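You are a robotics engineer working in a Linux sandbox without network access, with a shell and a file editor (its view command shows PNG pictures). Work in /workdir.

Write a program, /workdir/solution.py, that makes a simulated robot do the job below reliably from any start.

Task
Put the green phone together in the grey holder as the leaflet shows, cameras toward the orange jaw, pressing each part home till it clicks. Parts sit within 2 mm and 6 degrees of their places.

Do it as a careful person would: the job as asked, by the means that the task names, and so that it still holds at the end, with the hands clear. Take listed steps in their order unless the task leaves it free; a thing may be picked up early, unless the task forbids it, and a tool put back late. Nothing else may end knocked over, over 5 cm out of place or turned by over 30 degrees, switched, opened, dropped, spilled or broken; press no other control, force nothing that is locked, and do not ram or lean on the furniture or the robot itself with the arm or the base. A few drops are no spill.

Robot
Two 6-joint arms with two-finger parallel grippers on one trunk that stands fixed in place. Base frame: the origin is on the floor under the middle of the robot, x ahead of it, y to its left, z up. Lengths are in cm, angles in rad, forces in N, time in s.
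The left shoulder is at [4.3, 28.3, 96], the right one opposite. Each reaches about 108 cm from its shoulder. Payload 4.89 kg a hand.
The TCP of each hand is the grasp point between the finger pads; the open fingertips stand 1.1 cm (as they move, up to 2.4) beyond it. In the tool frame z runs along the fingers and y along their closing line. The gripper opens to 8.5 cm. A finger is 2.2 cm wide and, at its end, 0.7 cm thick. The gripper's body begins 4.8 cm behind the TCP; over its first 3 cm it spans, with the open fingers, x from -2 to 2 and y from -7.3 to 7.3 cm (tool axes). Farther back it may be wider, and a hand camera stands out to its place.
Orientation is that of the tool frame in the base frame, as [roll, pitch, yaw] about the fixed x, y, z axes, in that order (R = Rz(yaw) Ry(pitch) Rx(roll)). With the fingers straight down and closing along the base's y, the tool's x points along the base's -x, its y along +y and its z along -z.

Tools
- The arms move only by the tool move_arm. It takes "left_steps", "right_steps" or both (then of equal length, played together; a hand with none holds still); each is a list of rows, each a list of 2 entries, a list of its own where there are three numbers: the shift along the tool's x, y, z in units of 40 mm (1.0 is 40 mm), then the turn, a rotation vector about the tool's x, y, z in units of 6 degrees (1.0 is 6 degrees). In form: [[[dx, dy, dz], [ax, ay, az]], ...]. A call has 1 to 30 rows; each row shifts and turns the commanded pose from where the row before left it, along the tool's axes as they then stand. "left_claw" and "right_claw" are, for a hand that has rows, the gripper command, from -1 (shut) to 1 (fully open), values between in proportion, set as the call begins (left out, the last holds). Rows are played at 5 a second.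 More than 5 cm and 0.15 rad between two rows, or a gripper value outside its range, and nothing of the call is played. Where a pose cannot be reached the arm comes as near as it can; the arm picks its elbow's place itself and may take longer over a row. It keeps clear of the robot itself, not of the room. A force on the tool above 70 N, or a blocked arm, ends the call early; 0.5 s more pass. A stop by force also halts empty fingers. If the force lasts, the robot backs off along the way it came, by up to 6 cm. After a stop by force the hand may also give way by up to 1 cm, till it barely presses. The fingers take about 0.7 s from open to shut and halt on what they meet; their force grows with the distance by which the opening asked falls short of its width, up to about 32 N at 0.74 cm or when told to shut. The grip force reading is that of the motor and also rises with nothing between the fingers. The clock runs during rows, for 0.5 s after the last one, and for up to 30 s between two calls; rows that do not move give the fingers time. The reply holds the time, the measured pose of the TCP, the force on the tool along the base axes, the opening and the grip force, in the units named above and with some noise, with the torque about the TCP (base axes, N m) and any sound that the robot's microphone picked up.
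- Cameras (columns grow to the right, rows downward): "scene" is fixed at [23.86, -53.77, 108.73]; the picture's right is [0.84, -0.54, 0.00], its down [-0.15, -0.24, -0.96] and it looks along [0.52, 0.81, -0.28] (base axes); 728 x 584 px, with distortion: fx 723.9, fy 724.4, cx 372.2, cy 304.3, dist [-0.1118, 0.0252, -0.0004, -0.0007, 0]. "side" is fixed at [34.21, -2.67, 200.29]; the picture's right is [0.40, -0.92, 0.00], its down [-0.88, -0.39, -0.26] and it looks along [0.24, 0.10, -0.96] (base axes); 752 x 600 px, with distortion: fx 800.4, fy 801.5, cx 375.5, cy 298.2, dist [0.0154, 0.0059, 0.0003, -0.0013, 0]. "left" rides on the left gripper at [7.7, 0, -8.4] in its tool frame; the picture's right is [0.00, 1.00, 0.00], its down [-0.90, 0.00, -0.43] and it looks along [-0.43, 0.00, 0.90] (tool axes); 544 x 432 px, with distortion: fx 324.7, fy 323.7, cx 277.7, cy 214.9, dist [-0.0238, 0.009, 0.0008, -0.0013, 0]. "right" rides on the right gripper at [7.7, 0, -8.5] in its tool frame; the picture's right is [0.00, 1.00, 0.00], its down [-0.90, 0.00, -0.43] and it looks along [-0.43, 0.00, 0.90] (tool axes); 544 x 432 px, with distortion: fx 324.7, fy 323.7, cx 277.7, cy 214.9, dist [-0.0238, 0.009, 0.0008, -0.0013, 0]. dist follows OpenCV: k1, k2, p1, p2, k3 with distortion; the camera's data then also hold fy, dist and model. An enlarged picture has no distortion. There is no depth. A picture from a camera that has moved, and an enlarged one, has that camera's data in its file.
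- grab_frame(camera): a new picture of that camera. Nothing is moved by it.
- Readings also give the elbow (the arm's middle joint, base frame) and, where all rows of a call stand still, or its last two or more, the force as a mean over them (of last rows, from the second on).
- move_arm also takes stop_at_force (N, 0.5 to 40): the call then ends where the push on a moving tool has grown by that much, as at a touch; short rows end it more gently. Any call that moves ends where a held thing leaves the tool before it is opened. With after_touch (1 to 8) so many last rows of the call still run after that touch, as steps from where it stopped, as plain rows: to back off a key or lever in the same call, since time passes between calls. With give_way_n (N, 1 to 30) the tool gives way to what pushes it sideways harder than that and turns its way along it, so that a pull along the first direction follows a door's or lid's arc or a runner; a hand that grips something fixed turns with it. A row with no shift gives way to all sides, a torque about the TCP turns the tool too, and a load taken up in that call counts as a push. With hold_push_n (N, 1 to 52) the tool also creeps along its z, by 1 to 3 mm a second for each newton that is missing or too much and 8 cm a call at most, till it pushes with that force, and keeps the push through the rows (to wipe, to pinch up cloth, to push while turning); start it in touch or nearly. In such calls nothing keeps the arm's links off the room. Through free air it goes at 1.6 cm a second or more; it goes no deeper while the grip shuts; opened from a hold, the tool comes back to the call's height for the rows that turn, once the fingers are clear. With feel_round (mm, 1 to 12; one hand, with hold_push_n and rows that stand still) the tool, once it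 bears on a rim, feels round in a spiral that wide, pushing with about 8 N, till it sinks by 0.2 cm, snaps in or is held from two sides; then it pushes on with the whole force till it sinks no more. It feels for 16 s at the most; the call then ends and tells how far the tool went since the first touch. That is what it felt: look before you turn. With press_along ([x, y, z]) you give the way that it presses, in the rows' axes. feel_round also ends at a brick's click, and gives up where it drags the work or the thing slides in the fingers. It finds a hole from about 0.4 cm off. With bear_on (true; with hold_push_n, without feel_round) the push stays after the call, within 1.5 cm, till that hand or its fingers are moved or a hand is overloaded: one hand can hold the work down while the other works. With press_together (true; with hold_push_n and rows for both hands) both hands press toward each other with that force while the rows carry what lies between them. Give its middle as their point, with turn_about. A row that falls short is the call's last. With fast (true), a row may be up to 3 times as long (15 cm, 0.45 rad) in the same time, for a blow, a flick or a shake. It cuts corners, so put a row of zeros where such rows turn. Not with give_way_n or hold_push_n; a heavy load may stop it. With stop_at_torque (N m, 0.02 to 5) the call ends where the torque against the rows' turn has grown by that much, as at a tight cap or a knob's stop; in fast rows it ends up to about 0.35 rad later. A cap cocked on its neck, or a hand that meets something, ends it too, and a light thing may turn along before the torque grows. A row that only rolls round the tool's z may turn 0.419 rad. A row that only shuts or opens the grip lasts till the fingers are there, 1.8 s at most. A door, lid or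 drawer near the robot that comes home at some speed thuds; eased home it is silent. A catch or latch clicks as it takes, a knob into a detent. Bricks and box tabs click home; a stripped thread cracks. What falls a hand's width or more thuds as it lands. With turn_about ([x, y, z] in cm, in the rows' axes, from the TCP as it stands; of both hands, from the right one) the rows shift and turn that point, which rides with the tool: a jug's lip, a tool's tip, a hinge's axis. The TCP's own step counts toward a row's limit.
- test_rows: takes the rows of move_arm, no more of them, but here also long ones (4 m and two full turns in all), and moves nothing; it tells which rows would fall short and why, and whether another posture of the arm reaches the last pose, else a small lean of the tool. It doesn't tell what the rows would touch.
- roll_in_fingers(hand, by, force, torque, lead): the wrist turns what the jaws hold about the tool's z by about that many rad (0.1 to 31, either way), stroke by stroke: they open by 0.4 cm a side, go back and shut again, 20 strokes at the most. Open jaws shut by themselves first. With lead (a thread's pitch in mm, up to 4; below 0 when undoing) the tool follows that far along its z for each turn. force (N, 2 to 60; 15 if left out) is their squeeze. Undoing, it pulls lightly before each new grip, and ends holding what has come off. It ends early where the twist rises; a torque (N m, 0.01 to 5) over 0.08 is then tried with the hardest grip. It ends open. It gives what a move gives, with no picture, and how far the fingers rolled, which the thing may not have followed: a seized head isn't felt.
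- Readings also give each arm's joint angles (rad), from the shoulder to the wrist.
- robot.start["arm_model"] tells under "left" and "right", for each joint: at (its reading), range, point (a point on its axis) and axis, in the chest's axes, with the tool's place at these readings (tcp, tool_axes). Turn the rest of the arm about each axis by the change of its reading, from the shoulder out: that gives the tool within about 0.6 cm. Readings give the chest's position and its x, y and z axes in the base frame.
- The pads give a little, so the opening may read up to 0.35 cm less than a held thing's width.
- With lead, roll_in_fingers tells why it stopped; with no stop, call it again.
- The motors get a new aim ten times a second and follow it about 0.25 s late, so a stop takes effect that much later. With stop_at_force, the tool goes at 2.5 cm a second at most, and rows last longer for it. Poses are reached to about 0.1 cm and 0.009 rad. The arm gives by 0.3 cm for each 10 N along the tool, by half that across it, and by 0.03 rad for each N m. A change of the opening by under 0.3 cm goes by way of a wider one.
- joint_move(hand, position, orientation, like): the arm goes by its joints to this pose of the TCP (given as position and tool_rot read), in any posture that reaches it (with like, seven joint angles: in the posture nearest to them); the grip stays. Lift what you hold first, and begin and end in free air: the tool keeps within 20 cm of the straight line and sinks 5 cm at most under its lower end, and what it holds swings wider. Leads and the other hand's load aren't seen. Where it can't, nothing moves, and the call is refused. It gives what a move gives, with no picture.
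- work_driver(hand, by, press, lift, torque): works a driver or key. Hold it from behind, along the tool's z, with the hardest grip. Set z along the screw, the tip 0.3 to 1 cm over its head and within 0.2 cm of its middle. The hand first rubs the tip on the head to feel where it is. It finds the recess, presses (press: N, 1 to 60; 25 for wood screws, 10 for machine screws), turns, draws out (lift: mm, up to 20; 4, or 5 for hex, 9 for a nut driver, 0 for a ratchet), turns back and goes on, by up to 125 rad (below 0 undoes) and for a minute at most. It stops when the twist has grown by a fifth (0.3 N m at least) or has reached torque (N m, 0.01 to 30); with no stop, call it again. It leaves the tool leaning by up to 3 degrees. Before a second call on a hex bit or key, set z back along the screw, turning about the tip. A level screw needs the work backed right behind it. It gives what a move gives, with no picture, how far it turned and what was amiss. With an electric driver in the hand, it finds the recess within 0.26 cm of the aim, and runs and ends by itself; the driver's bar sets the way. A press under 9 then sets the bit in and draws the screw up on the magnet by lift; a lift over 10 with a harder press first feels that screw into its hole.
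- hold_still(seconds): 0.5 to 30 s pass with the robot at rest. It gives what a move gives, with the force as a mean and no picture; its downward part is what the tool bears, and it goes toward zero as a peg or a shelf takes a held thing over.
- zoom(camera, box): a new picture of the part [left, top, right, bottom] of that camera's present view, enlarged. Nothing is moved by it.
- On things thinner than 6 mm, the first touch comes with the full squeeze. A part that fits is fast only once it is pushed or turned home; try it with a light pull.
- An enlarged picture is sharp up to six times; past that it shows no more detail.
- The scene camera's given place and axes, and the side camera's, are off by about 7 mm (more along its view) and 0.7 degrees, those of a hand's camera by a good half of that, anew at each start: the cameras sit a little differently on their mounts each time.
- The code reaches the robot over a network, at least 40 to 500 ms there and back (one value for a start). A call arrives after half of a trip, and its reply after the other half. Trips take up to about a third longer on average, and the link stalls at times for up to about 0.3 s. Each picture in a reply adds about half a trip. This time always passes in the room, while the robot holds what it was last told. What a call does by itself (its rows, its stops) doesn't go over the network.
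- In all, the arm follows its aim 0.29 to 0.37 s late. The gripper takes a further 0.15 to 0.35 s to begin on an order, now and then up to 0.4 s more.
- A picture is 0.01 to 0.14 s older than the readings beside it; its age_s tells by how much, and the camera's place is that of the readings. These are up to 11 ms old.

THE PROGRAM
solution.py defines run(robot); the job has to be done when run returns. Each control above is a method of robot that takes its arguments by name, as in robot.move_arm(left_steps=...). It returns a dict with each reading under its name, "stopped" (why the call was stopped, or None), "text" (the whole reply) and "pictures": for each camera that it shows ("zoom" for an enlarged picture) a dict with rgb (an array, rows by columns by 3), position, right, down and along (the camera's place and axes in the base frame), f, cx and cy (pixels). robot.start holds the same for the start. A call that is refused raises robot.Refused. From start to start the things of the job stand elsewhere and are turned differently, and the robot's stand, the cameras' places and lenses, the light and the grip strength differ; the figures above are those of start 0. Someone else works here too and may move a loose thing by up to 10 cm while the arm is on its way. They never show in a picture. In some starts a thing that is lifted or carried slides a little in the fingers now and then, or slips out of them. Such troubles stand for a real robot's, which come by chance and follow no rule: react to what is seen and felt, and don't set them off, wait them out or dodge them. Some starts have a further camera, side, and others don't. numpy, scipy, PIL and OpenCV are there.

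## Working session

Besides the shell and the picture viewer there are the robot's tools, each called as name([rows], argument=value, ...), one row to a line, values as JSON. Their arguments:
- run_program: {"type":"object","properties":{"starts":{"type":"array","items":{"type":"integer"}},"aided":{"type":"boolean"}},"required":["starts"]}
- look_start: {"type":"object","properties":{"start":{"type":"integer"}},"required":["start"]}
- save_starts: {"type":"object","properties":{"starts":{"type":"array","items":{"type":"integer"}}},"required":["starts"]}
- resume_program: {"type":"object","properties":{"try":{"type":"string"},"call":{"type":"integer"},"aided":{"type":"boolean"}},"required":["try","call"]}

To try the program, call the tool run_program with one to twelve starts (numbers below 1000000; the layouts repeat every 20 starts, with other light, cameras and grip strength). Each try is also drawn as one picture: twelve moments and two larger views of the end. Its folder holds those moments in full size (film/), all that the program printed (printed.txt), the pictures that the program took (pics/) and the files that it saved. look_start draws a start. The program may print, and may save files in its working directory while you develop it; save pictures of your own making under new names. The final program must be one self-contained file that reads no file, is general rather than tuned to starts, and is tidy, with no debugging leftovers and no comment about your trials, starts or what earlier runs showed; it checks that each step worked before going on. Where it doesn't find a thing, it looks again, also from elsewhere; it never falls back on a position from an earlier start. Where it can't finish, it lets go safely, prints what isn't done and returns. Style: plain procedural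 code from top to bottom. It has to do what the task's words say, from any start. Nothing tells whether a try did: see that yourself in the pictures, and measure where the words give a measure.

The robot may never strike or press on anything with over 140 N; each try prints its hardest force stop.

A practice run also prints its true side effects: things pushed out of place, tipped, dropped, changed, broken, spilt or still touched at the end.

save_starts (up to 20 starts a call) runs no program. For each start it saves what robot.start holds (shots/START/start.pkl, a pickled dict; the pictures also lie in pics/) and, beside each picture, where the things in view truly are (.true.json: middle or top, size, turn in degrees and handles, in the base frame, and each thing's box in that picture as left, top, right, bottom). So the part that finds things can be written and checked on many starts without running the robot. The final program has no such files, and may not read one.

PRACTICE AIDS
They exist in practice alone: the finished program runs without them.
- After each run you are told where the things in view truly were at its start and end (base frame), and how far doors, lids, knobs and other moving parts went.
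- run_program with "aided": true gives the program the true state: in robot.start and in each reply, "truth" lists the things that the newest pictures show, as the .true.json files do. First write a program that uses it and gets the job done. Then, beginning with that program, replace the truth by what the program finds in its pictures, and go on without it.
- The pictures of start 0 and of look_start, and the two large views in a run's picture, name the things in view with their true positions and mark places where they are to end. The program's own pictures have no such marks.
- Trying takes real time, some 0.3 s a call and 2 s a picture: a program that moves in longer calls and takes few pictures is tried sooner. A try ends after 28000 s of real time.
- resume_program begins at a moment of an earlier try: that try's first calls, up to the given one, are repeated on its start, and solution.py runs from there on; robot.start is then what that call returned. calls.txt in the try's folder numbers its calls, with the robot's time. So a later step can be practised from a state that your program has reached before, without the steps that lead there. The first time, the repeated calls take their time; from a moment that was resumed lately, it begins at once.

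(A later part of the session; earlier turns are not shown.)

```bash
cd /workdir && cat src/e_see.py src/f_find.py
```

```text
# ---------------------------------------------------------------- pictures

CAMERA = placed([7.7, 0, -8.45], yaw=90, roll=-25.5)
PICTURE = np.array([544, 432])
CLEAR = 4.3


def snap(hand, point, size):
    """An enlarged picture, about size cm high, round this point."""
    lens = hand['robot'].start['pictures'][hand['side']]
    ray = apply(inv(hand['pose'] @ CAMERA), point)
    extent = PICTURE * np.clip(size * lens['f'] / ray[2] / PICTURE[1], 0.17, 0.995)
    middle = [lens['cx'], lens['cy']] + lens['f'] * ray[:2] / ray[2]
    corner = np.clip(middle - extent / 2, 0, PICTURE - extent)
    box = [int(edge) for edge in np.r_[corner, corner + extent]]
    picture = hand['robot'].zoom(camera=hand['side'], box=box)['pictures']['zoom']
    given = hand['pose'] @ CAMERA
    given[:3, :3] = Rotation.from_matrix(np.c_[picture['right'], picture['down'], picture['along']]).as_matrix()
    view = dict(rgb=picture['rgb'], f=picture['f'], centre=np.array([picture['cx'], picture['cy']]),
                given=given, camera=nudged(given, hand['mount']), tool=hand['pose'], opening=hand['opening'])
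    view['side'] = hand['side']; view['index'] = len(LOG); view['position'] = picture['position']; LOG.append(view) #D
    return view


def viewpoint(hand, point, size, aside=0.0, yaw=0.0, roll=0.0, least_lean=0):
    """A pose of the tool that shows the point clear of the fingers, leaning as little as the reach allows."""
    distance = max(14.5, 1.45 * size)
    for lean in range(least_lean, 46, 2):
        for back in range(30):
            slant = np.radians(29) - np.arctan(size / 2 / (distance + back))
            seen_at = CAMERA[:3, 3] + (distance + back) * np.array([-np.sin(slant), 0, np.cos(slant)])
            tool = (placed(point, pitch=-lean) @ placed(roll=roll) @ placed(yaw=yaw) @ DOWN
                    @ placed([0, aside, 0] - seen_at))
            if apply(tool, [[x, y, 2.4] for x in (-1.1, 1.1) for y in (-4, 4)])[:, 2].min() > hand['table'] + CLEAR:
                break
        if reaches(hand, tool):
            return tool
    return None


def look(hand, point, size, slants, opening=None):
    """Pictures of the point from those of these viewpoints that the arm reaches."""
    views = []
    for slant in slants:
        tool = viewpoint(hand, point, size, **slant)
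        if tool is not None:
            move(hand, tool, opening, still=2)
            views.append(snap(hand, point, size))
    return views


def project(view, points):
    rays = apply(inv(view['camera']), points)
    return view['centre'] + view['f'] * rays[..., :2] / rays[..., 2:]


def fingers(view):
    """The hand's own fingers, as a shape that hides things, with its pose."""
    half, end, solids = view['opening'] / 2, tip(view['opening']), []
    for sign in (1, -1):
        for x, inner, outer, back, front in ((1.15, -0.03, 0.75, 3.8, -0.03), (0.9, 0.5, 1.5, 6, 0.4), (2, 0.1, 4, 9, 3.6)):
            solids.append(block(-x, x, *sorted((sign * (half + inner), sign * (half + outer))),
                                end - back, end - front, HIDDEN))
    return np.array(solids), view['tool']


def cast(view, pixels, scene):
    """What these pixels should show: the depth, the colour, and which solid of which thing."""
    rays = np.c_[(pixels - view['centre']) / view['f'], np.ones(len(pixels))]
    rows = np.arange(len(pixels))
    depth, colour, owner = np.full(len(rows), np.inf), np.full((len(rows), 3), np.nan), np.full((len(rows), 2), -1)
    for thing, (solids, pose) in enumerate(scene):
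        camera = inv(pose) @ view['camera']
        eye, way = camera[:3, 3], rays @ camera[:3, :3].T + 1e-12
        low, high = (solids[:, :3] - eye) / way[:, None], (solids[:, 3:6] - eye) / way[:, None]
        near = np.minimum(low, high)
        enter = near.max(2)
        hit = (enter <= np.maximum(low, high).min(2)) & (enter > 0)
        for j in np.flatnonzero(solids[:, 6]):
            off_middle = eye[:2] + enter[:, j, None] * way[:, :2] - (solids[j, :2] + solids[j, 3:5]) / 2
            hit[:, j] &= norm(off_middle, axis=1) < (solids[j, 3] - solids[j, 0]) / 2
        enter[~hit] = np.inf
        first = enter.argmin(1)
        closer = enter[rows, first] < depth
        shade = np.where(near[rows, first].argmax(1) == 2, 1.0, 0.55)
        depth[closer] = enter[rows, first][closer]
        colour[closer] = (solids[first, 7:] * shade[:, None])[closer]
        owner[closer] = np.c_[np.full(len(rows), thing), first][closer]
    return depth, colour, owner


# ---------------------------------------------------------------- fitting a shape's edges

def outline(solids, spacing):
    """Points along the level edges: their solid, their place in it as fractions, the edge's direction.

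    The sides of bright solids mirror what is round them, so only their upper edges count."""
    found = []
    for j, solid in enumerate(solids):
        size = solid[3:6] - solid[:3]
        if solid[6]:
            for angle in np.linspace(0, 2 * np.pi, int(np.pi * size[0] / spacing) + 4, endpoint=False):
                found.append([j, (1 + np.cos(angle)) / 2, (1 + np.sin(angle)) / 2, 1, -np.sin(angle), np.cos(angle), 0])
            continue
        for level in (1, 0) if size[2] > 0.05 and solid[7:].max() < BRIGHT else (1,):
            for axis in (0, 1):
                count = round(size[axis] / spacing)
                for part in (np.arange(count) + 1) / (count + 1):
                    for side in (0, 1):
                        found.append([j, *((side, part) if axis else (part, side)), level, 1 - axis, axis, 0])
    found = np.array(found)
    return found[:, 0].astype(int), found[:, 1:4], found[:, 4:]


def match_edges(view, solids, pose, others, reach):
    """For each edge point that should be visible, the nearest fitting edge within reach (cm) in the picture."""
    scale = view['f'] / apply(inv(view['camera']), pose[:3, 3])[2]
    reach = max(2, round(reach * scale))
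    solid, fraction, along = outline(solids, 6 / scale)
    points = solids[solid, :3] + fraction * (solids[solid, 3:6] - solids[solid, :3])
    pixels = project(view, apply(pose, points))
    along = project(view, apply(pose, points + 0.01 * along)) - pixels
    along /= norm(along, axis=1)[:, None]
    across = along[:, ::-1] * [1, -1]
    depth = apply(inv(view['camera']) @ pose, points)[:, 2]

    scene = [(solids, pose), fingers(view)] + others
    sides = [cast(view, pixels + step * across, scene) for step in (0.6, -0.6)]
    own = [(owner[:, 0] == 0) & (owner[:, 1] == solid) & (abs(far - depth) < 0.06 + 3 / scale) for far, _, owner in sides]
    clear = [(far > depth - 0.3) & ~(colour[:, 0] < 0) for far, colour, _ in sides]
    step = sides[0][1] - sides[1][1]
    unknown = np.isnan(step[:, 0])
    contrast = norm(np.nan_to_num(step), axis=1)
    shows = ((own[0] != own[1]) | (own[0] & (solids[solid, 7:].max(1) >= BRIGHT))) & clear[0] & clear[1]
    shows &= (unknown | (contrast > 35)) & ((pixels > 4) & (pixels < PICTURE - 5)).all(1)
    if not shows.any():
        return None
    points, pixels, along, across, step, unknown, contrast = (
        a[shows] for a in (points, pixels, along, across, step, unknown, contrast))

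    image = cv2.GaussianBlur(view['rgb'].astype(np.float32), (0, 0), 0.9)
    offsets = np.arange(-reach - 1.5, reach + 1.6, 0.5)
    profile = 0
    for slide in (-1.5, 0, 1.5):
        at = (pixels[:, None] + offsets[:, None] * across[:, None] + slide * along[:, None]).astype(np.float32)
        profile = profile + cv2.remap(image, at, None, cv2.INTER_LINEAR, borderMode=cv2.BORDER_REPLICATE) / 3
    slope = (profile[:, 4:] - profile[:, :-4]) / 2
    expected = np.nan_to_num(step) / np.maximum(contrast, 1)[:, None]
    strength = np.where(unknown[:, None], norm(slope, axis=2), (slope * expected[:, None]).sum(2))
    peak = (strength[:, 1:-1] >= strength[:, :-2]) & (strength[:, 1:-1] > strength[:, 2:])
    offsets = offsets[3:-3]
    best = (np.sqrt(np.maximum(strength[:, 1:-1], 0)) * peak * np.exp(-0.5 * (offsets / reach) ** 2)).argmax(1)
    rows = np.arange(len(best))
    before, top, after = (strength[rows, best + k] for k in range(3))
    offset = offsets[best] + 0.25 * (before - after) / np.minimum(before - 2 * top + after, -1e-6)
    found = peak[rows, best] & (top > 2.5)
    return dict(points=points, across=across, offset=np.where(found, offset, np.inf), softness=max(0.6, reach / 4),
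                solid=solid[shows], fraction=fraction[shows], pixels=pixels, #D
                marked=~unknown)


def edge_slopes(view, pose, edges):
    """How the edge points move across their edges, in pixels, when the thing or the camera is nudged."""
    relative = inv(view['camera']) @ pose
    rays = apply(relative, edges['points'])
    pull = np.c_[edges['across'], -(edges['across'] * rays[:, :2]).sum(1) / rays[:, 2]] * view['f'] / rays[:, 2:]
    own = pull @ relative[:3, :3]
    return np.c_[own, np.cross(edges['points'], own)], -np.c_[pull, np.cross(rays, pull)]


def remount(views, mount, change):
    mount += change
    for view in views:
        view['camera'] = nudged(view['given'], mount)


def fit(views, solids, guess, doubt, reach, others=(), mount=None):
    """The pose at which the shape's edges lie on those of the pictures, and the share of them that do.

    doubt: how far the guess may be off, in cm and rad along its own axes. With a hand's mount given,
    the camera's place on the hand is fitted too, and the mount is changed to it."""
    cameras = [view['camera'] for view in views]
    doubt = np.r_[doubt, np.repeat([0.4, 0.01], 3) * (mount is not None), np.full(3 * len(views), 0.013)]
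    state = np.zeros(len(doubt))
    reaches_tried = [reach, 0.7 * reach, 0.45 * reach, 0.25 * reach, 0.12 * reach, 0, 0]
    for attempt, reach in enumerate(reaches_tried):
        change = state * doubt
        pose = nudged(guess, change[:6])
        slopes, offsets, softness, marked = [], [], [], []
        for i, view in enumerate(views):
            own = slice(12 + 3 * i, 15 + 3 * i)
            view = dict(view, camera=nudged(cameras[i], change[6:12] + np.r_[change[own], 0, 0, 0]))
            edges = match_edges(view, solids, pose, list(others), reach)
            views[i]['edges'] = edges #D
            if edges is None:
                return guess, 0.0
            slope = np.zeros((len(edges['offset']), len(doubt)))
            slope[:, :6], slope[:, 6:12] = edge_slopes(view, pose, edges)
            slope[:, own] = slope[:, 6:9]
            slopes.append(slope * doubt)
            offsets.append(edges['offset'])
            softness.append(np.full(len(slope), edges['softness']))
            marked.append(edges['marked'])
        if attempt == len(reaches_tried) - 1:
            break
        slopes, offsets, softness = np.vstack(slopes), np.concatenate(offsets), np.concatenate(softness)
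        found = np.isfinite(offsets)
        slopes, offsets, softness, step = slopes[found], offsets[found], softness[found], np.zeros(len(doubt))
        for _ in range(12):
            weight = 0.25 / (softness ** 2 + (slopes @ step - offsets) ** 2)
            step = np.linalg.solve(slopes.T @ (slopes * weight[:, None]) + np.eye(len(doubt)),
                                   slopes.T @ (weight * offsets) - state)
        state += step
    if mount is not None:
        remount(views, mount, change[6:12])
    shares = [np.mean(abs(offset[chosen]) < 1.2) for offset, mark in zip(offsets, marked)
              for chosen in (mark, np.ones_like(mark)) if chosen.sum() > 10]
    return pose, min(shares, default=0.0)


# ---------------------------------------------------------------- matching a shape's sketch

def steps_of(rgb):
    """The picture's changes of colour along both of its axes, evened out in strength."""
    image = np.log(cv2.GaussianBlur(rgb.astype(np.float32), (0, 0), 0.8) + 25)
    dx, dy = cv2.Sobel(image, -1, 1, 0) / 8, cv2.Sobel(image, -1, 0, 1) / 8
    strength = np.sqrt((dx ** 2 + dy ** 2).sum(2, keepdims=True) + 0.06 ** 2)
    return dx / strength, dy / strength


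def tint_of(rgb):
    image = np.log(rgb.astype(np.float32) + 25)
    return image[..., ::2] - image[..., 1:2]


def sketch(solids, yaw, slant, scale, side):
    """The shape as it looks in a picture flattened onto the level of its top, and the pixels it covers."""
    image, mask = np.zeros((3 * side, 3 * side, 3), np.uint8), np.zeros((3 * side, 3 * side), np.uint8)
    circle = np.exp(1j * np.linspace(0, 2 * np.pi, 20))
    for solid in solids[np.argsort(solids[:, 5], kind='stable')]:
        corners = solid[[[0, 1], [3, 1], [3, 4], [0, 4]]]
        if solid[6]:
            corners = corners.mean(0) + np.c_[circle.real, circle.imag] * (solid[3] - solid[0]) / 2
        corners = corners @ placed(yaw=yaw)[:2, :2].T
        foot, top = (np.int32(48 * (scale * (corners + slant * (z - solids[:, 5].max()))[:, ::-1] + side / 2) - 8)
                     for z in solid[[2, 5]])
        hull = cv2.convexHull(np.r_[foot, top])
        cv2.fillConvexPoly(mask, hull, 255, shift=4)
        cv2.fillConvexPoly(image, hull, (0.7 * solid[7:]).tolist(), shift=4)
        cv2.fillConvexPoly(image, top, solid[7:].tolist(), shift=4)
    image, mask = (cv2.resize(a, (side, side), interpolation=cv2.INTER_AREA) for a in (image, mask))
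    return image, mask.astype(np.float32) / 255


def candidates(view, solids, middle, radius, yaws, count=1):
    """The likeliest poses of the shape, upright, within radius of middle and at its height, each with its score."""
    top, length = solids[:, 5].max(), 2 * np.hypot(*solids[0, 3:5])
    ray = middle - view['camera'][:3, 3]
    sharpness = view['f'] / norm(ray)
    scale = min(np.clip(60 / length, 4, 22), sharpness)
    side = int(scale * (length + 2 * top) + 6) | 1
    half = int(radius * scale) + side // 2
    x, y = np.meshgrid(*(at + np.arange(-half, half + 1) / scale for at in middle[:2]), indexing='ij')
    pixels = project(view, np.dstack([x, y, np.full_like(x, middle[2] + top)])).astype(np.float32)
    flat = cv2.remap(cv2.GaussianBlur(view['rgb'], (0, 0), 0.4 * sharpness / scale), pixels, None, cv2.INTER_LINEAR,
                     borderMode=cv2.BORDER_REPLICATE)
    dx, dy = steps_of(flat)
    layers = np.dstack([dx, dy, (dx ** 2 - dy ** 2).sum(2), (2 * dx * dy).sum(2), (dx ** 2 + dy ** 2).sum(2)])
    layers *= ((pixels > 0) & (pixels < PICTURE - 1)).all(2, keepdims=True)
    layers = np.dstack([layers, tint_of(flat), (tint_of(flat) ** 2).sum(2)])
    padded = (fft.next_fast_len(len(x), real=True),) * 2
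    spectrum = fft.rfft2(layers, padded, axes=(0, 1))
    span = len(x) - side + 1
    best, best_yaw = np.full((span, span), -1.0), np.zeros((span, span))
    for yaw in yaws:
        image, mask = sketch(solids, yaw, -ray[:2] / ray[2], scale, side)
        dx, dy = steps_of(image)
        busy, inner = (dx ** 2 + dy ** 2).sum(2), cv2.erode(mask, np.ones((3, 3))) ** 4
        pattern = np.dstack([dx, dy]) * inner[..., None] / (busy * inner).sum()
        rx, ry = (cv2.Sobel(cv2.GaussianBlur(mask, (0, 0), 0.8), -1, *order) for order in ((1, 0), (0, 1)))
        rim = np.dstack([rx ** 2 - ry ** 2, 2 * rx * ry]) / (np.hypot(rx, ry)[..., None] + 1e-6) / np.hypot(rx, ry).sum()
        plain = inner * (1 - cv2.dilate(busy, np.ones((3, 3)))) ** 2
        tint, spread = tint_of(image), 0.5 * inner[..., None] / inner.sum()
        template = np.dstack([0.6 * pattern, 0.4 * rim, -0.3 * plain / (plain.sum() + 10), 2 * tint * spread, -spread])
        product = spectrum * fft.rfft2(template.astype(np.float32), padded, axes=(0, 1)).conj()
        score = fft.irfft2(product.sum(2), padded)[:span, :span] - (tint ** 2 * spread).sum()
        best_yaw[score > best] = yaw
        best = np.maximum(best, score)
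    peaks = np.argwhere(best == cv2.dilate(best, np.ones((side // 2, side // 2))))
    peaks = peaks[np.argsort(-best[tuple(peaks.T)])[:count]]
    return [(best[i, j], placed([x[i + side // 2, 0], y[0, j + side // 2], middle[2]], best_yaw[i, j])) for i, j in peaks]


def line_up(views, solids, guess, radius, yaws, mount=None):
    """A first pose from where the sketch matches in each picture; a mount given is changed to suit it too."""
    matches = [candidates(view, solids, guess[:3, 3], radius, yaws)[0][1] for view in views]
    top = [0, 0, solids[:, 5].max()]
    pixels = [project(view, apply(match, top)) for view, match in zip(views, matches)]
    doubt = np.r_[3, 3, 1, np.repeat([0.4, 0.01], 3) * (mount is not None)]

    def misses(state):
        change = state * doubt
        point = matches[0][:3, 3] + top + change[:3]
        return np.r_[state, np.ravel([(project(dict(view, camera=nudged(view['camera'], change[3:])), point) - pixel) / 2
                                      for view, pixel in zip(views, pixels)])]

    change = least_squares(misses, np.zeros(9)).x * doubt
    if mount is not None:
        remount(views, mount, change[3:])
    yaw = np.angle(sum(match[0, 0] + 1j * match[1, 0] for match in matches), deg=True)
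    return placed(matches[0][:3, 3] + change[:3], yaw)
```

```bash
cd /workdir && cat src/g_work.py; cat src/z_debug.py
```

```text
# ---------------------------------------------------------------- finding the things

# The parts in the leaflet's order. For each: its place (the frame's on the holder, the others' on the frame),
# where along u it is gripped, and how high over its foot the fingertips are then.
PARTS = {
    'frame': ((0, 0, 2.0), 0, -0.15),
    'main board': ((3.833, -0.879, 0.35), 0, -0.1),
    'earpiece': ((5.775, -0.062, 0.35), 0, 0.08),
    'main camera': ((5.433, 1.823, 0.35), 0, 0.13),
    'wide camera': ((3.83, 1.823, 0.35), -0.35, 0.08),
    'usb board': ((-5.63, 1.111, 0.35), 0, -0.12),
    'vibration motor': ((-4.378, 1.612, 0.35), 0, 0.05),
    'loudspeaker': ((-5.038, -1.587, 0.35), 0, 0.13),
    'battery': ((-0.686, 0, 0.35), 0, 0.08),
    'board cover': ((3.833, -0.879, 0.65), 0, -0.15),
    'port cover': ((-5.63, 1.111, 0.65), 0, -0.15),
    'back shell': ((0, 0, 0.35), 0, 0.2),
}
TABLE_GUESS = 74
TABLE_SPOTS = [(80, 5), (75, -20), (75, 30), (60, 5), (90, 5)]
SPOTS_ROUND_HOLDER = [(-5, -16), (-5, 17), (0, 0), (-16, 0), (-16, -20), (-16, 20), (-3, -32), (-3, 32), (8, -14), (8, 14)]
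STEREO = [dict(aside=3), dict(aside=-3)]
ALL_ROUND = [dict(yaw=70), dict(roll=22), dict(aside=3), dict(least_lean=30), dict(roll=-22), dict(yaw=-70)]
GOOD_SHARE = 0.6


def size_of(name):
    """How much a close picture of the thing has to show."""
    return max(4.5, 2 * np.hypot(*SHAPES[name][0, 3:5]) + 1)


def width_of(name):
    return 2 * SHAPES[name][0, 4]


def place_of(hand, name):
    """Where the part belongs, by what this hand's camera has seen."""
    return hand['holder' if name == 'frame' else 'frame'] @ placed(PARTS[name][0])


def built_before(hand, name):
    """The holder and the parts that go in before this one, as shapes with their poses."""
    earlier = list(PARTS)[:list(PARTS).index(name)]
    return [(SHAPES['holder'], hand['holder'])] + [
        (SHAPES[part], hand['frame'] if part == 'frame' else place_of(hand, part)) for part in earlier]


def make_room(hands, hand):
    for other in hands:
        if other is not hand:
            park(other)


def nearer_hand(hands, point):
    return min(hands, key=lambda hand: norm(hand['shoulder'] - point))


def calibrate(hands, hand, name, guess, others=()):
    """Looks at a standing thing from all round: that gives its pose, and the camera's place on the hand."""
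    make_room(hands, hand)
    solids, mount = SHAPES[name], hand['mount'].copy()
    for _ in range(2):
        views = look(hand, guess[:3, 3] + [0, 0, solids[:, 5].max()], size_of(name), ALL_ROUND, WIDE_OPEN)
        if len(views) < 4:
            break
        pose = line_up(views, solids, guess, 2.5, yaw_of(guess) + np.arange(-8, 9, 2), hand['mount'])
        for reach in (0.35, 0.12):
            pose, share = fit(views, solids, pose, [1, 1, 1, 0, 0, 0.05], reach, others, hand['mount'])
        note('calibrate', hand, name, pose, share, views, hand['mount']) #D
        if share > GOOD_SHARE:
            return pose
        hand['mount'][:] = mount
    return None


def find_holder(hands):
    """Gives each hand the holder's pose and the table's height."""
    for spot in TABLE_SPOTS:
        point = np.array([*spot, TABLE_GUESS], float)
        scout = nearer_hand(hands, point)
        make_room(hands, scout)
        for view in look(scout, point, 38, [{}], WIDE_OPEN):
            score, pose = candidates(view, SHAPES['holder'], point, 25, range(0, 360, 6))[0]
            note('scout', scout, 'holder', pose, score, [view]) #D
            if score < 0.2:
                continue
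            for hand in sorted(hands, key=lambda hand: hand is not scout):
                pose = hand['holder'] = calibrate(hands, hand, 'holder', pose)
                if pose is None:
                    break
                hand['table'] = pose[2, 3]
            else:
                return
    raise RuntimeError('the holder was not found')


def measure(hand, name, guess):
    """The part's pose from two close pictures, or None if it isn't near the guess."""
    solids, others = SHAPES[name], built_before(hand, name)
    for _ in range(2):
        views = look(hand, guess[:3, 3], size_of(name), STEREO, min(width_of(name) + 1, WIDE_OPEN))
        if len(views) < 2:
            return None
        rough = line_up(views, solids, guess, 1.5, yaw_of(guess) + np.arange(-15, 16, 3))
        reach = 0.1 + 0.02 * size_of(name)
        pose, share = max((fit(views, solids, start, [1, 1, 1, 0.1, 0.1, 0.1], reach, others) for start in (rough, guess)),
                          key=lambda fitted: fitted[1])
        note('measure', hand, name, pose, share, views, guess) #D
        if share > GOOD_SHARE:
            return pose
        if norm(rough[:3, 3] - guess[:3, 3]) < 0.5:
            return None
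        guess = rough
    return None


def search(hands, name, last_seen):
    """Looks the bench over for a loose part, first where it was last seen. Gives the hand that saw it, and its pose."""
    holder = hands[0]['holder']
    spots = [apply(holder, [u, v, 1.2]) for u, v in SPOTS_ROUND_HOLDER]
    large = size_of(name) > 6
    spots[:2] = spots[1::-1] if large else spots[:2]
    if last_seen is not None:
        spots.insert(0, np.r_[last_seen[:2, 3], spots[0][2]])
    for slant in ({}, dict(least_lean=16, yaw=30)):
        for point in spots:
            scout, size = nearer_hand(hands, point), 38 if large else 28
            make_room(hands, scout)
            for view in look(scout, point, size, [slant], WIDE_OPEN):
                for score, guess in candidates(view, SHAPES[name], point, 0.55 * size, range(0, 360, 10), 3):
                    note('scout', scout, name, guess, score, [view]) #D
                    hand = plan_grip(hands, name, guess)[0]
                    if score < 0.25 or hand is None:
                        continue
                    make_room(hands, hand)
                    pose = measure(hand, name, guess)
                    if pose is not None:
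                        return hand, pose
    raise RuntimeError(f'the {name} was not found')


# ---------------------------------------------------------------- handling the parts

def grip_on(name, lean, along):
    """The tool's pose in the part's axes. The more it leans, the nearer to the fingertips' lower corner it grips."""
    height = PARTS[name][2]
    slope = np.tan(np.radians(lean))
    from_corner = min(HALF_FINGER, 0.17 / (slope + 1e-9))
    return (placed([along, 0, height + from_corner * slope / 2], pitch=-lean) @ DOWN
            @ placed([from_corner - HALF_FINGER, 0, -tip(width_of(name))]))


def plan_grip(hands, name, pose, misses=0):
    """The hand and the grip that reach both the part and its place with the least lean.

    After a miss the grip is tried toward the part's ends, where the fingers may have more room."""
    off_middle = min(SHAPES[name][0, 3] + 0.4, 2.5)
    for lean in range(0, 31, 2):
        grip = grip_on(name, lean, (PARTS[name][1], off_middle, -off_middle)[misses % 3])
        for hand in sorted(hands, key=lambda hand: norm(hand['shoulder'] - pose[:3, 3])):
            if all(reaches(hand, lifted(end @ grip, 3)) for end in (pose, place_of(hand, name))):
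                return hand, grip
    return None, None


def holds(hand, name):
    return hand['squeeze'] > 4 and abs(hand['opening'] - width_of(name)) < 0.35


def let_go(hand, name):
    """Opens the fingers a little, while they bear lightly on what is under them, and draws them up."""
    move(hand, lifted(hand['aim'], -0.12), width_of(name) + 0.35, still=1)
    note('released', hand, name, hand['pose'], 0, []) #D
    rise(hand, hand['table'] + CLEAR)


def pick(hand, name, pose, grip):
    """Grips the part and gives its pose in the tool's axes, or None if that failed."""
    width, gap = width_of(name), 0.8
    move(hand, lifted(pose @ grip, 1.8), width + gap, still=2)
    view = snap(hand, pose[:3, 3], size_of(name))
    seen, share = fit([view], SHAPES[name], pose, [0.3, 0.3, 0.02, 0.01, 0.01, 0.05], 0.2, built_before(hand, name))
    note('check', hand, name, seen, share, [view], pose) #D
    if share < GOOD_SHARE or norm(seen[:3, 3] - pose[:3, 3]) > 0.15:
        rise(hand, hand['table'] + CLEAR)
        return None
    goal = pose @ grip
    move(hand, lifted(goal, 0.9))
    if not touch(hand, goal):
        settle(hand, goal, 0.06)
    note('down', hand, name, hand['pose'] @ inv(grip), 0, [], pose) #D
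    if apply(inv(pose) @ hand['pose'], [0, 0, tip(width + gap)])[2] < SHAPES[name][0, 5] + tip(width) - tip(width + gap):
        for opening in (width + 0.2, width - 0.12, width - 0.6):
            move(hand, hand['aim'], opening)
        if holds(hand, name):
            return inv(hand['pose']) @ pose
        move(hand, hand['aim'], width + gap)
    rise(hand, hand['table'] + CLEAR)
    return None


def see_held(hand, name, held):
    """The part's pose in the tool's axes now, or None: it may have slid along the pads or swung between them."""
    guess, others = hand['pose'] @ held, built_before(hand, name)
    view = snap(hand, guess[:3, 3], size_of(name))
    pose, share = fit([view], SHAPES[name], guess, [0.1, 0.1, 0.015, 0.05, 0.01, 0.005], 0.15, others)
    note('held', hand, name, pose, share, [view], guess) #D
    slid, slid_share = fit([view], SHAPES[name], guess, [0.5, 0.1, 0.3, 0.05, 0.2, 0.005], 0.4, others)
    note('slid', hand, name, slid, slid_share, [view], guess) #D
    if slid_share > share + 0.1:
        pose, share = slid, slid_share
    if share < 0.4:
        return None
    change = inv(guess) @ pose
    return held @ placed(change[:3, 3], pitch=np.degrees(np.arctan2(-change[2, 0], change[0, 0])))


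def set_down(hand, name, held):
    """Carries the held part to its place and leaves it there. Tells whether it got that far."""
    place = place_of(hand, name)
    rise(hand, place[2, 3] + 1.3)
    for attempt in range(8):
        if not holds(hand, name):
            return False
        move(hand, lifted(place @ inv(held), 1.3 if attempt == 0 else 0.8), stride=2.5, still=1)
        held = see_held(hand, name, held) if holds(hand, name) else None
        if held is None:
            return False
        settle(hand, lifted(place @ inv(held), 0.65))
        touch(hand, lifted(place @ inv(held), -0.3))
        off = (inv(place) @ hand['pose'] @ held)[:3, 3]
        note('touch', hand, name, hand['pose'] @ held, attempt, [], place) #D
        if hand['clicked'] or (abs(off[:2]).max() < 0.045 + 0.008 * attempt and off[2] < 0.6):
            break
    let_go(hand, name)
    return True


def carry(hand, name, pose, held):
    """Takes the held part from where it lay to its place, and tells where it should be now."""
    if set_down(hand, name, held):
        return place_of(hand, name)
    lost_at = hand['pose'] @ held
    note('lost', hand, name, lost_at, holds(hand, name), [], pose) #D
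    rise(hand, hand['table'] + CLEAR)
    if not holds(hand, name):
        return lost_at
    above = pose @ inv(held)
    above[2, 3] = hand['pose'][2, 3]
    move(hand, above)
    touch(hand, lifted(pose @ inv(held), -0.3))
    let_go(hand, name)
    return pose


def press(hand, name, pose):
    """Presses on the part's middle with an edge of the shut fingertips, harder by steps, till it clicks."""
    for lean in range(12, 40, 2):
        goal = (placed(pose[:3, 3] + [0, 0, SHAPES[name][:, 5].max()], yaw_of(pose), -lean) @ DOWN
                @ placed([-HALF_FINGER, 0, -tip(0)]))
        if reaches(hand, lifted(goal, 1.5)):
            break
    move(hand, lifted(goal, 1.5), 0, still=3)
    settle(hand, lifted(goal, 0.5), 0.1)
    for force in (3, 6, 10, 14):
        touch(hand, lifted(goal, -1.2), force)
        note('press', hand, name, hand['pose'] @ inv(goal) @ pose, force, [], place_of(hand, name)) #D
        if hand['clicked']:
            break
    rise(hand, hand['table'] + CLEAR)


def lies_at(pose, place, shift, turn, height):
    off = inv(place) @ pose
    return norm(off[:2, 3]) < shift and abs(yaw_of(off)) < turn and off[2, 3] < height and tilt_of(off) < 2 * turn


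def put_in(hands, name):
    """Looks where the part is and does what that calls for, till it is seen to be home."""
    for hand in hands:
        hand['clicked'] = False
    guess, pressed, misses = None, False, 0
    for _ in range(14):
        pose = None if guess is None else measure(hand, name, guess)
        if pose is None:
            hand, pose = search(hands, name, guess)
        place = place_of(hand, name)
        note('lies', hand, name, pose, 0, [], place) #D
        if hand['clicked']:
            if lies_at(pose, place, 0.2, 6, 0.2):
                return pose
            hand['clicked'] = False
        if not pressed and lies_at(pose, place, 0.14, 4, 0.45):
            press(hand, name, pose)
            guess, pressed = pose, True
            continue
        hand, grip = plan_grip(hands, name, pose, misses)
        if hand is None:
            raise RuntimeError(f'the {name} lies out of reach')
        make_room(hands, hand)
        held, pressed = pick(hand, name, pose, grip), False
        if held is None:
            guess, misses = pose, misses + 1
        else:
            guess, misses = carry(hand, name, pose, held), 0
    raise RuntimeError(f'the {name} did not go home')


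def run(robot):
    hands = [make_hand(robot, side) for side in ('left', 'right')]
    for hand in hands:
        hand['table'] = TABLE_GUESS
    to_do = list(PARTS)
    try:
        find_holder(hands)
        for name in PARTS:
            pose = put_in(hands, name)
            if name == 'frame':
                for hand in hands:
                    hand['frame'] = calibrate(hands, hand, name, pose, built_before(hand, name))
                    if hand['frame'] is None:
                        raise RuntimeError('the frame could not be measured in the holder')
            to_do.remove(name)
        print('The phone is together.')
    except (RuntimeError, robot.Refused) as trouble:
        print(f'Stopped: {trouble}. Not put in: {", ".join(to_do)}.')
    except Exception: traceback.print_exc() #D
    for hand in hands:
        rise(hand, hand['table'] + CLEAR)
        park(hand)
    dump() #D


def say(hand, goal, miss, options): #D
    r = hand['reply']; s = hand['side'] #D
    extra = [l for l in r['text'].split('\n') if not l.startswith(tuple(a + b for a in ('left', 'right') for b in ('_position', '_tool_rot', '_wrist_force', '_mean force', '_ft_torque', '_opening', '_grasp_force', '_joint angles', '_elbow', ' joints allow')) + ('time:', 'chest position', 'chest axes'))] #D
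    COUNT[0] += 1; CALLS.append('%3d %s t %.1f n %d at %s miss %s rot %s F %s w %s %s q4 %.2f %s' % (COUNT[0] + len(LOG), s[0], r['time'], len(options[s + '_steps']), hand['pose'][:3, 3].round(2), miss.round(2), (1000 * Rotation.from_matrix(hand['pose'][:3, :3] @ goal[:3, :3].T).as_rotvec()).round(), r.get(s + '_mean force', r[s + '_wrist_force']), hand['opening'], r[s + '_grasp_force'], r[s + '_joint angles'][3], ' | '.join(e[:18] if e.startswith('stopped in') and 'as much' in e else e for e in extra)[:300])) #D
CALLS = [] #D
def dump(): #D
    for v in LOG: v['jpg'] = cv2.imencode('.png', v.pop('rgb'))[1]; v.pop('edges', None) #D
    pickle.dump(LOG, open('log.pkl', 'wb')); pickle.dump(NOTES, open('notes.pkl', 'wb')); print('calls', COUNT[0], 'pictures', len(LOG), 'real', round(time.time() - T0)); open('moves.txt', 'w').write('\n'.join(CALLS) + '\n') #D
NOTES = [] #D
T0 = time.time() #D
def note(kind, hand, name, pose, share, views, ref=None): #D
    rel = pose if ref is None or ref.shape != (4, 4) else inv(ref) @ pose #D
    CALLS.append('    # %s %s %s q %.2f %s %s views %s %s' % (kind, hand['side'][0], name, share, rel[:3, 3].round(2), Rotation.from_matrix(rel[:3, :3]).as_euler('xyz', degrees=True).round(1), [v['index'] for v in views], ref if ref is not None and ref.shape == (6,) else '')) #D
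    NOTES.append(dict(kind=kind, side=hand['side'], name=name, pose=pose.copy(), share=share, views=[v['index'] for v in views], ref=None if ref is None else ref.copy(), mount=hand['mount'].copy(), holder=hand.get('holder'), frame=hand.get('frame'), time=hand['reply']['time'], tool=hand['pose'], clicked=hand['clicked'], call=COUNT[0] + len(LOG))) #D
COUNT = [0] #D
```

View /workdir/start0/pics/000_side.png

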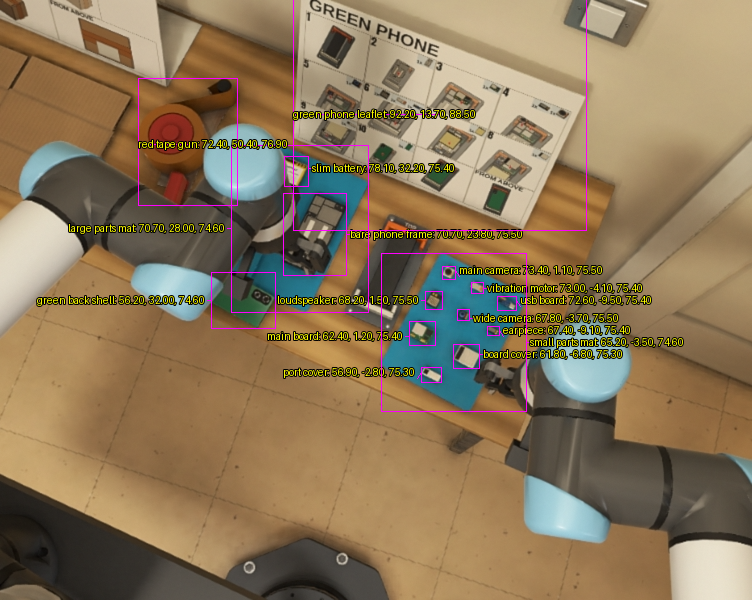

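```bash
cd /workdir && ls runs | tail -20; ls runs/019_start45; cat summ.py; ls my | head -80; ls shots | head -50
```

```text
017_start29
017_start32
017_start36
017_start37
017_start39
018_start21
018_start44
018_start56
019_start40
019_start42
019_start43
019_start45
019_start46
019_start47
019_start48
019_start49
019_start50
019_start51
019_start52
019_start53
calls.txt
film
film.png
log.pkl
moves.txt
notes.pkl
pics
printed.txt
solution.py
import sys, pickle, numpy as np, glob
from scipy.spatial.transform import Rotation
from numpy.linalg import inv
np.set_printoptions(suppress=True, linewidth=200, precision=2)
for d in sorted(sum([glob.glob(f'/workdir/runs/{a}*') for a in sys.argv[1:]], [])):
    N = pickle.load(open(d + '/notes.pkl', 'rb')); out = []; last = None
    for n in N:
        if n['name'] != last: out.append('\n  %-9s' % n['name'][:9]); last = n['name']
        k = n['kind']; rel = inv(n['ref']) @ n['pose'] if n['ref'] is not None and n['ref'].shape == (4, 4) else n['pose']
        e = Rotation.from_matrix(rel[:3, :3]).as_euler('xyz', degrees=True); p = rel[:3, 3]
        f = lambda a: ','.join('%d' % round(100 * x) for x in a)
        if k == 'measure': out.append('M%d' % (100 * n['share']))
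        elif k == 'scout': out.append('s%d' % (100 * n['share']))
        elif k == 'calibrate': out.append('CAL%s%d' % (n['side'][0], 100 * n['share']))
        elif k == 'check': out.append('%s:c%d' % (n['side'][0], 100 * n['share']))
        elif k == 'held': out.append('h%d' % (100 * n['share']))
        elif k == 'slid' and (abs(p).max() > .15 or abs(e[1]) > 2.5): out.append('SLID%d(%s p%.0f)' % (100 * n['share'], f(p), e[1]))
        elif k == 'lost': out.append('LOST%d(%s)' % (n['share'], f(p)))
        elif k == 'down' and abs(p).max() > .1: out.append('DOWN(%s)' % f(p))
        elif k == 'touch': out.append('t(%s)' % f(p))
        elif k == 'press': out.append('P%d%s' % (n['share'], '!' * n['clicked']))
        elif k == 'lies' and np.linalg.norm(p) < 2: out.append('[%s %.0f,%.0f,%.0f]' % (f(p), *e))
    lines = ' '.join(out).split('\n')
    if '-a' not in sys.argv: lines = [l for l in lines if l.count(' M') > 3 or 'LOST' in l or 'DOWN' in l or l.count(' s') > 2 or 'P10' in l]
    print(d.split('/')[-1], open(d + '/printed.txt').read().replace('\n', ' ')[:150], *['\n' + l[:700] for l in lines])
b_shape0.py
ba2.txt
cal1.pkl
hands.pkl
leaf_a.png
leaf_b.png
m1.png
m2.png
ov_a1.png
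ov_a2.png
ov_b1.png
ov_b2.png
parts_fit.pkl
sol_v019.py
t.png
t2.png
x_ba1.npy
0
1
10
11
12
13
14
15
16
17
18
19
2
3
4
5
6
7
8
9
```

View /workdir/my/leaf_a.png

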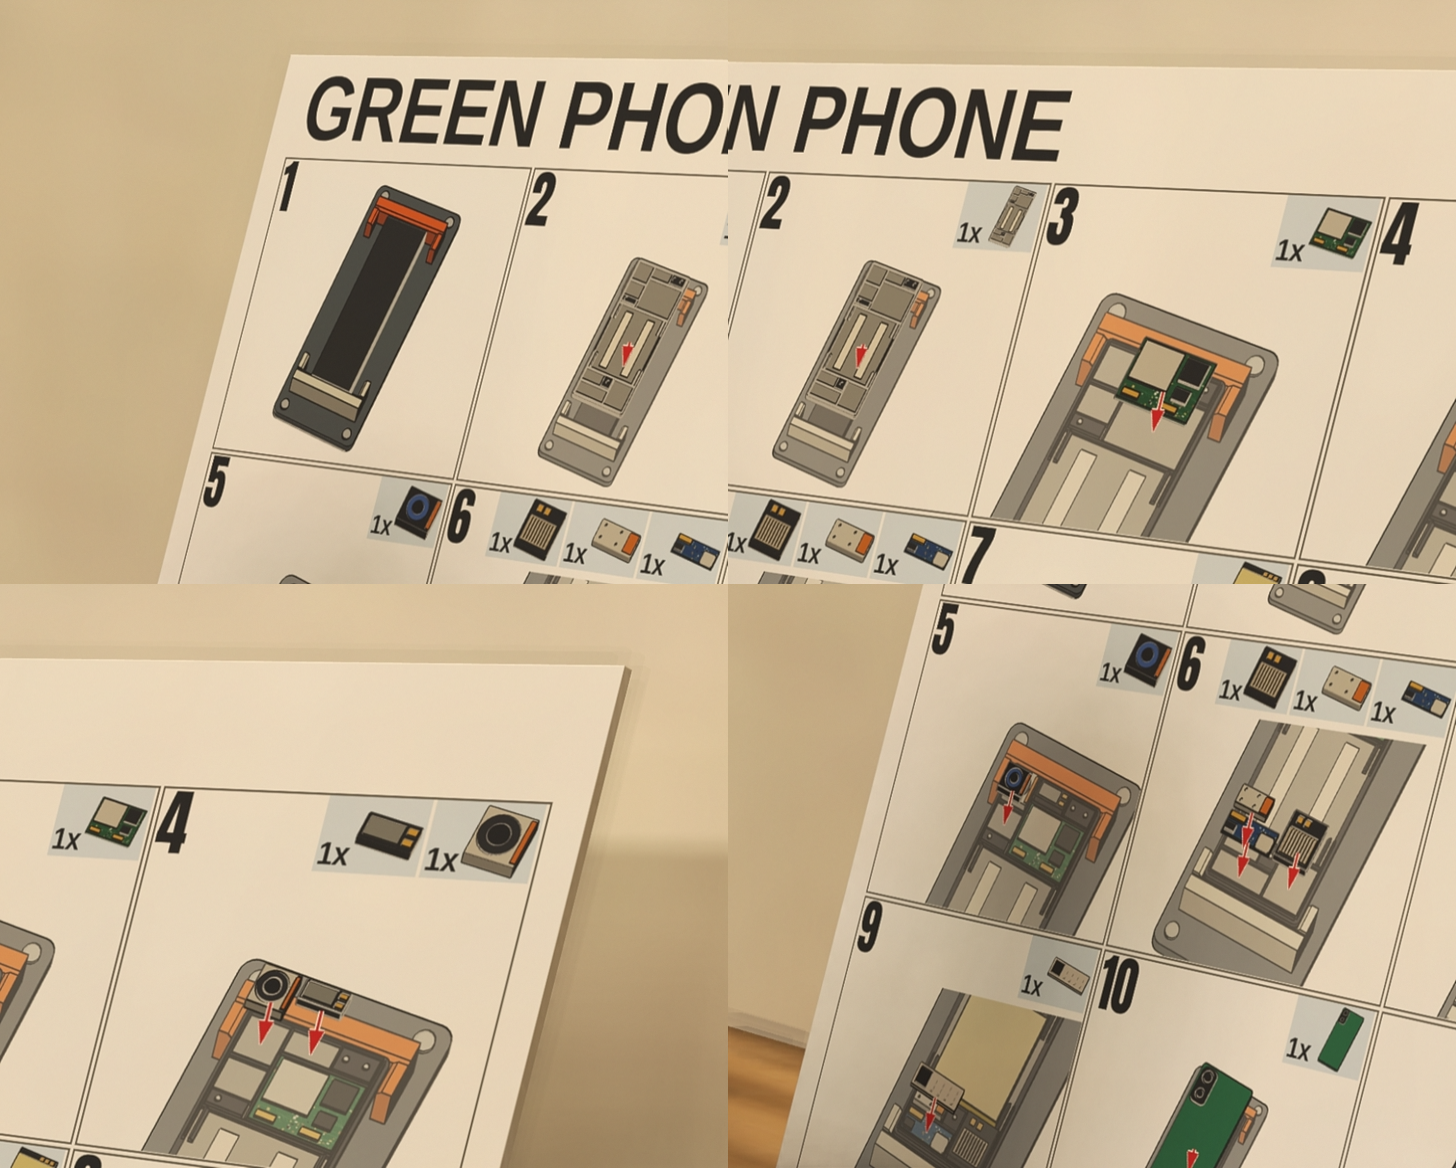

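```bash
cd /workdir && grep -n -i "pop" runs/*/moves.txt | cut -c1-260; echo; grep -n -B14 -A22 "pop" runs/019_start45/moves.txt | cut -c1-220 | head -80
```

```text
runs/019_start45/moves.txt:724:665 l t 864.0 n 7 at [84.73 -4.93 78.68] miss [0.   0.07 0.44] rot [-2. -6.  4.] F [2.3, -1.6, 0.2] w 5.79 30.1 q4 0.49 heard: pop | stopped in row 6 (
runs/019_start45/moves.txt:726:666 l t 865.2 n 2 at [84.55 -4.95 79.34] miss [-0.18  0.05 -0.  ] rot [-2. -4.  4.] F [-0.1, 0.6, 0.6] w 5.79 30.9 q4 0.49 heard: pop

710-654 l t 850.1 n 2 at [76.37 18.89 79.69] miss [ 0.2  -0.09  0.09] rot [ 1. -4.  3.] F [0.2, -1.0, -0.2] w 5.79 30.8 q4 1.51 
711-655 l t 853.3 n 12 at [84.62 -4.94 79.92] miss [-0.16 -0.01  0.06] rot [-3. -6.  5.] F [0.0, 0.1, -0.1] w 5.79 30.6 q4 0.49 
712-    # held l back shell q 0.81 [0.06 0.06 0.02] [-0.2  0.2  0.3] views [148] 
713-    # slid l back shell q 0.89 [-0.15  0.05  0.11] [ 0.6 -0.4  0.2] views [148] 
714-657 l t 854.6 n 1 at [84.73 -4.97 79.13] miss [ 0.01  0.02 -0.06] rot [-4. -3.  5.] F [0.3, -0.2, 0.0] w 5.79 30.8 q4 0.48 
715-658 l t 855.7 n 1 at [84.73 -4.97 79.15] miss [ 0.01  0.02 -0.04] rot [-4. -3.  5.] F [0.7, 0.6, -0.4] w 5.79 30.7 q4 0.48 
716-659 l t 857.6 n 7 at [84.77 -5.05 78.68] miss [ 0.05 -0.06  0.44] rot [-2. -1.  4.] F [0.4, 0.8, -0.1] w 5.79 30.1 q4 0.48 stopped in row 7 (
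717-    # touch l back shell q 0.00 [ 0.06 -0.06  0.14] [-0.1 -0.1  0.2] views [] 
718-660 l t 858.8 n 2 at [84.77 -5.04 79.33] miss [ 0.05 -0.05 -0.01] rot [-2. -1.  4.] F [0.4, 0.3, 0.6] w 5.79 30.7 q4 0.47 
719-    # held l back shell q 0.84 [-0.    0.01 -0.  ] [-0.2 -0.2  0.2] views [149] 
720-    # slid l back shell q 0.89 [-0.19  0.01  0.04] [ 0.7 -0.9  0.2] views [149] 
721-662 l t 860.2 n 1 at [84.83 -4.92 79.3 ] miss [0.1  0.08 0.11] rot [-2. -4.  4.] F [-0.1, 0.8, -0.3] w 5.79 30.0 q4 0.47 
722-663 l t 861.2 n 1 at [84.78 -5.05 79.21] miss [ 0.05 -0.05  0.02] rot [-2. -4.  4.] F [-0.1, 0.6, -0.9] w 5.79 30.4 q4 0.47 
723-664 l t 862.2 n 1 at [84.69 -4.99 79.2 ] miss [-0.04  0.01  0.01] rot [-2. -4.  4.] F [-0.5, 1.4, 0.3] w 5.79 31.1 q4 0.48 
724:665 l t 864.0 n 7 at [84.73 -4.93 78.68] miss [0.   0.07 0.44] rot [-2. -6.  4.] F [2.3, -1.6, 0.2] w 5.79 30.1 q4 0.49 heard: pop | stopped in row 6 (
725-    # touch l back shell q 1.00 [0.02 0.07 0.14] [-0.1 -0.3  0.2] views [] 
726:666 l t 865.2 n 2 at [84.55 -4.95 79.34] miss [-0.18  0.05 -0.  ] rot [-2. -4.  4.] F [-0.1, 0.6, 0.6] w 5.79 30.9 q4 0.49 heard: pop
727-    # held l back shell q 0.83 [0. 0. 0.] [-0.2 -0.1  0.2] views [150] 
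728-    # slid l back shell q 0.89 [-0.18  0.    0.04] [ 0.8 -0.8  0.2] views [150] 
729-668 l t 866.6 n 1 at [84.66 -5.02 79.2 ] miss [-0.07 -0.01  0.01] rot [-2. -5.  4.] F [0.1, -0.2, 0.2] w 5.79 30.8 q4 0.48 
730-669 l t 867.6 n 1 at [84.65 -5.01 79.22] miss [-0.08 -0.    0.03] rot [-2. -5.  4.] F [0.5, -0.2, -0.2] w 5.79 30.2 q4 0.48 
731-670 l t 868.5 n 1 at [84.74 -5.04 79.19] miss [ 0.01 -0.03 -0.  ] rot [-2. -5.  4.] F [-0.1, 0.4, 0.2] w 5.79 30.9 q4 0.47 
732-671 l t 870.5 n 7 at [84.74 -5.04 78.66] miss [ 0.01 -0.03  0.42] rot [ 0. -3.  2.] F [0.4, 1.5, 0.4] w 5.79 30.3 q4 0.47 stopped in row 7 (
733-    # touch l back shell q 2.00 [ 0.02 -0.03  0.12] [ 0.  -0.2  0.1] views [] 
734-672 l t 872.3 n 2 at [84.72 -5.13 78.55] miss [-0.02 -0.09  0.01] rot [-0. -5.  2.] F [-0.3, -0.6, 0.8] w 6.13 0.0 q4 0.47 
735-    # released l back shell q 0.00 [84.72 -5.13 78.55] [-180.     4.4 -179.6] views [] 
736-673 l t 873.4 n 2 at [84.83 -5.14 80.18] miss [ 0.1  -0.04 -0.  ] rot [-0. -5.  2.] F [-0.4, -0.2, -1.2] w 6.13 0.0 q4 0.45 
737-674 l t 875.2 n 5 at [87.01 -1.96 90.09] miss [ 0.04  0.06 -0.03] rot [4. 2. 7.] F [0.0, 0.14, 0.29] w 6.82 0.2 q4 0.39 
738-676 l t 876.9 n 4 at [85.53 -8.12 90.43] miss [-0.   -0.1   0.17] rot [ 3. -1.  4.] F [-0.07, -0.35, 0.37] w 6.82 0.1 q4 0.41 
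739-    # measure l back shell q 0.84 [ 0.02 -0.01  0.04] [-0.2 -0.6 -0.1] views [151, 152] 
740-    # lies l back shell q 0.00 [ 0.02 -0.01  0.04] [-0.2 -0.6 -0.1] views [] 
741-678 l t 879.8 n 6 at [85.61 -5.18 81.36] miss [ 0.02 -0.15  0.06] rot [ 4. -4.  5.] F [0.32, 0.24, -0.17] w 0.0 27.1 q4 0.63 
742-679 l t 880.8 n 1 at [85.59 -4.94 80.34] miss [0.   0.09 0.04] rot [ 4. -4.  5.] F [0.2, 0.3, 1.3] w 0.0 26.8 q4 0.65 
743-680 l t 882.6 n 12 at [85.61 -4.85 79.68] miss [0.02 0.18 1.08] rot [ 4. -4.  5.] F [0.2, 0.5, 0.4] w 0.0 26.6 q4 0.65 heard: snap | stopped in row 6 (
744-    # press l back shell q 3.00 [ 0.06  0.18 -0.08] [-0.  -0.8  0.2] views [] 
745-681 l t 883.5 n 1 at [85.62 -4.84 80.67] miss [ 0.01  0.01 -0.01] rot [ 4. -4.  5.] F [0.3, 0.0, -1.3] w 0.0 27.0 q4 0.65 
746-682 l t 885.5 n 5 at [86.95 -2.16 90.34] miss [-0.05 -0.13  0.18] rot [2. 2. 6.] F [-0.45, 0.23, 0.67] w 6.78 0.1 q4 0.38 
747-684 l t 887.2 n 4 at [85.58 -8.25 90.2 ] miss [ 0.03 -0.22 -0.09] rot [2. 1. 5.] F [0.26, -0.33, 0.21] w 6.78 0.0 q4 0.41 
748-    # measure l back shell q 0.87 [-0.01  0.01 -0.15] [ 0.5 -0.4  0.1] views [153, 154] 
```

```bash
cd /workdir && grep -n "^66[3-7]\|^ *66[3-7]" runs/019_start45/calls.txt | cut -c1-200; cat > solution.py <<'E'
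def run(robot):
    print(robot.start['text'][:900])
    r = robot.move_arm(left_steps=[[[0, 0, -0.5], [0, 0, 0]]] * 5)
    print([l for l in r['text'].split('\n') if 'heard' in l])
    r = robot.move_arm(left_steps=[[[0, 0.9, 0], [0, 0, 0]]] * 4)
    print([l for l in r['text'].split('\n') if 'heard' in l])
    for t in r.get('truth', []): print(t)
E
grep -n -i -B6 -A10 "pop" runs/012*/printed.txt | cut -c1-250 | head -60
```

```text
663:663 861.2 s move_arm
664:664 862.2 s move_arm
665:665 864.0 s move_arm
666:666 865.2 s move_arm
667:667 865.3 s zoom
38-press r t 139.8 at [73.73 -0.92 79.02] err [-0.08 -0.03  0.71] F [-4.17 -2.06 15.97] M [-0.02, 0.14, -0.02] w 0.01 33.8 
39-press r t 141.1 at [73.73 -0.92 79.02] err [-0.08 -0.03  0.86] F [-4.43 -2.54 18.25] M [-0.04, 0.14, 0.0] w 0.01 33.4 
40-press r t 142.4 at [73.74 -0.92 79.01] err [-0.07 -0.03  1.  ] F [-7.49 -2.71 20.18] M [-0.07, 0.17, -0.01] w 0.01 34.2 
41-press r t 143.7 at [73.74 -0.91 79.01] err [-0.07 -0.02  1.15] F [-8.83 -3.27 24.26] M [-0.05, 0.22, 0.01] w 0.01 33.9 
42-press r t 145.0 at [73.75 -0.91 79.01] err [-0.06 -0.02  1.3 ] F [-9.53 -3.72 26.11] M [-0.09, 0.24, 0.01] w 0.01 33.5 
43-press r t 146.2 at [73.75 -0.91 79.01] err [-0.06 -0.02  1.45] F [-7.34 -4.04 28.  ] M [-0.12, 0.23, 0.01] w 0.01 33.9 
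44:press r t 147.5 at [73.78 -0.89 78.96] err [-0.03 -0.    1.55] F [-7.82 -4.33 30.57] M [-0.06, 0.25, 0.01] w 0.01 33.1 heard: pop
45-up r t 148.8 at [73.72 -1.04 81.07] err [-0.09 -0.15  0.01] F [-0.24 -0.12  0.35] M [0.01, 0.0, -0.01] w 5.05 0.1 
46-pressed main board [73.825 -0.857 76.47 ] [-0.    0.06  0.07] tool [ 0.105  0.199 -4.6  ] n 264 346
47-[0.018 0.031 0.06 ]
48-   truth {'name': 'main board', 'centre': [73.8, -0.9, 76.5], 'size': [3.4, 2.6, 0.3], 'yaw': -90.0, 'tilt': 0, 'foot_top_z': [76.3, 76.7]}
```

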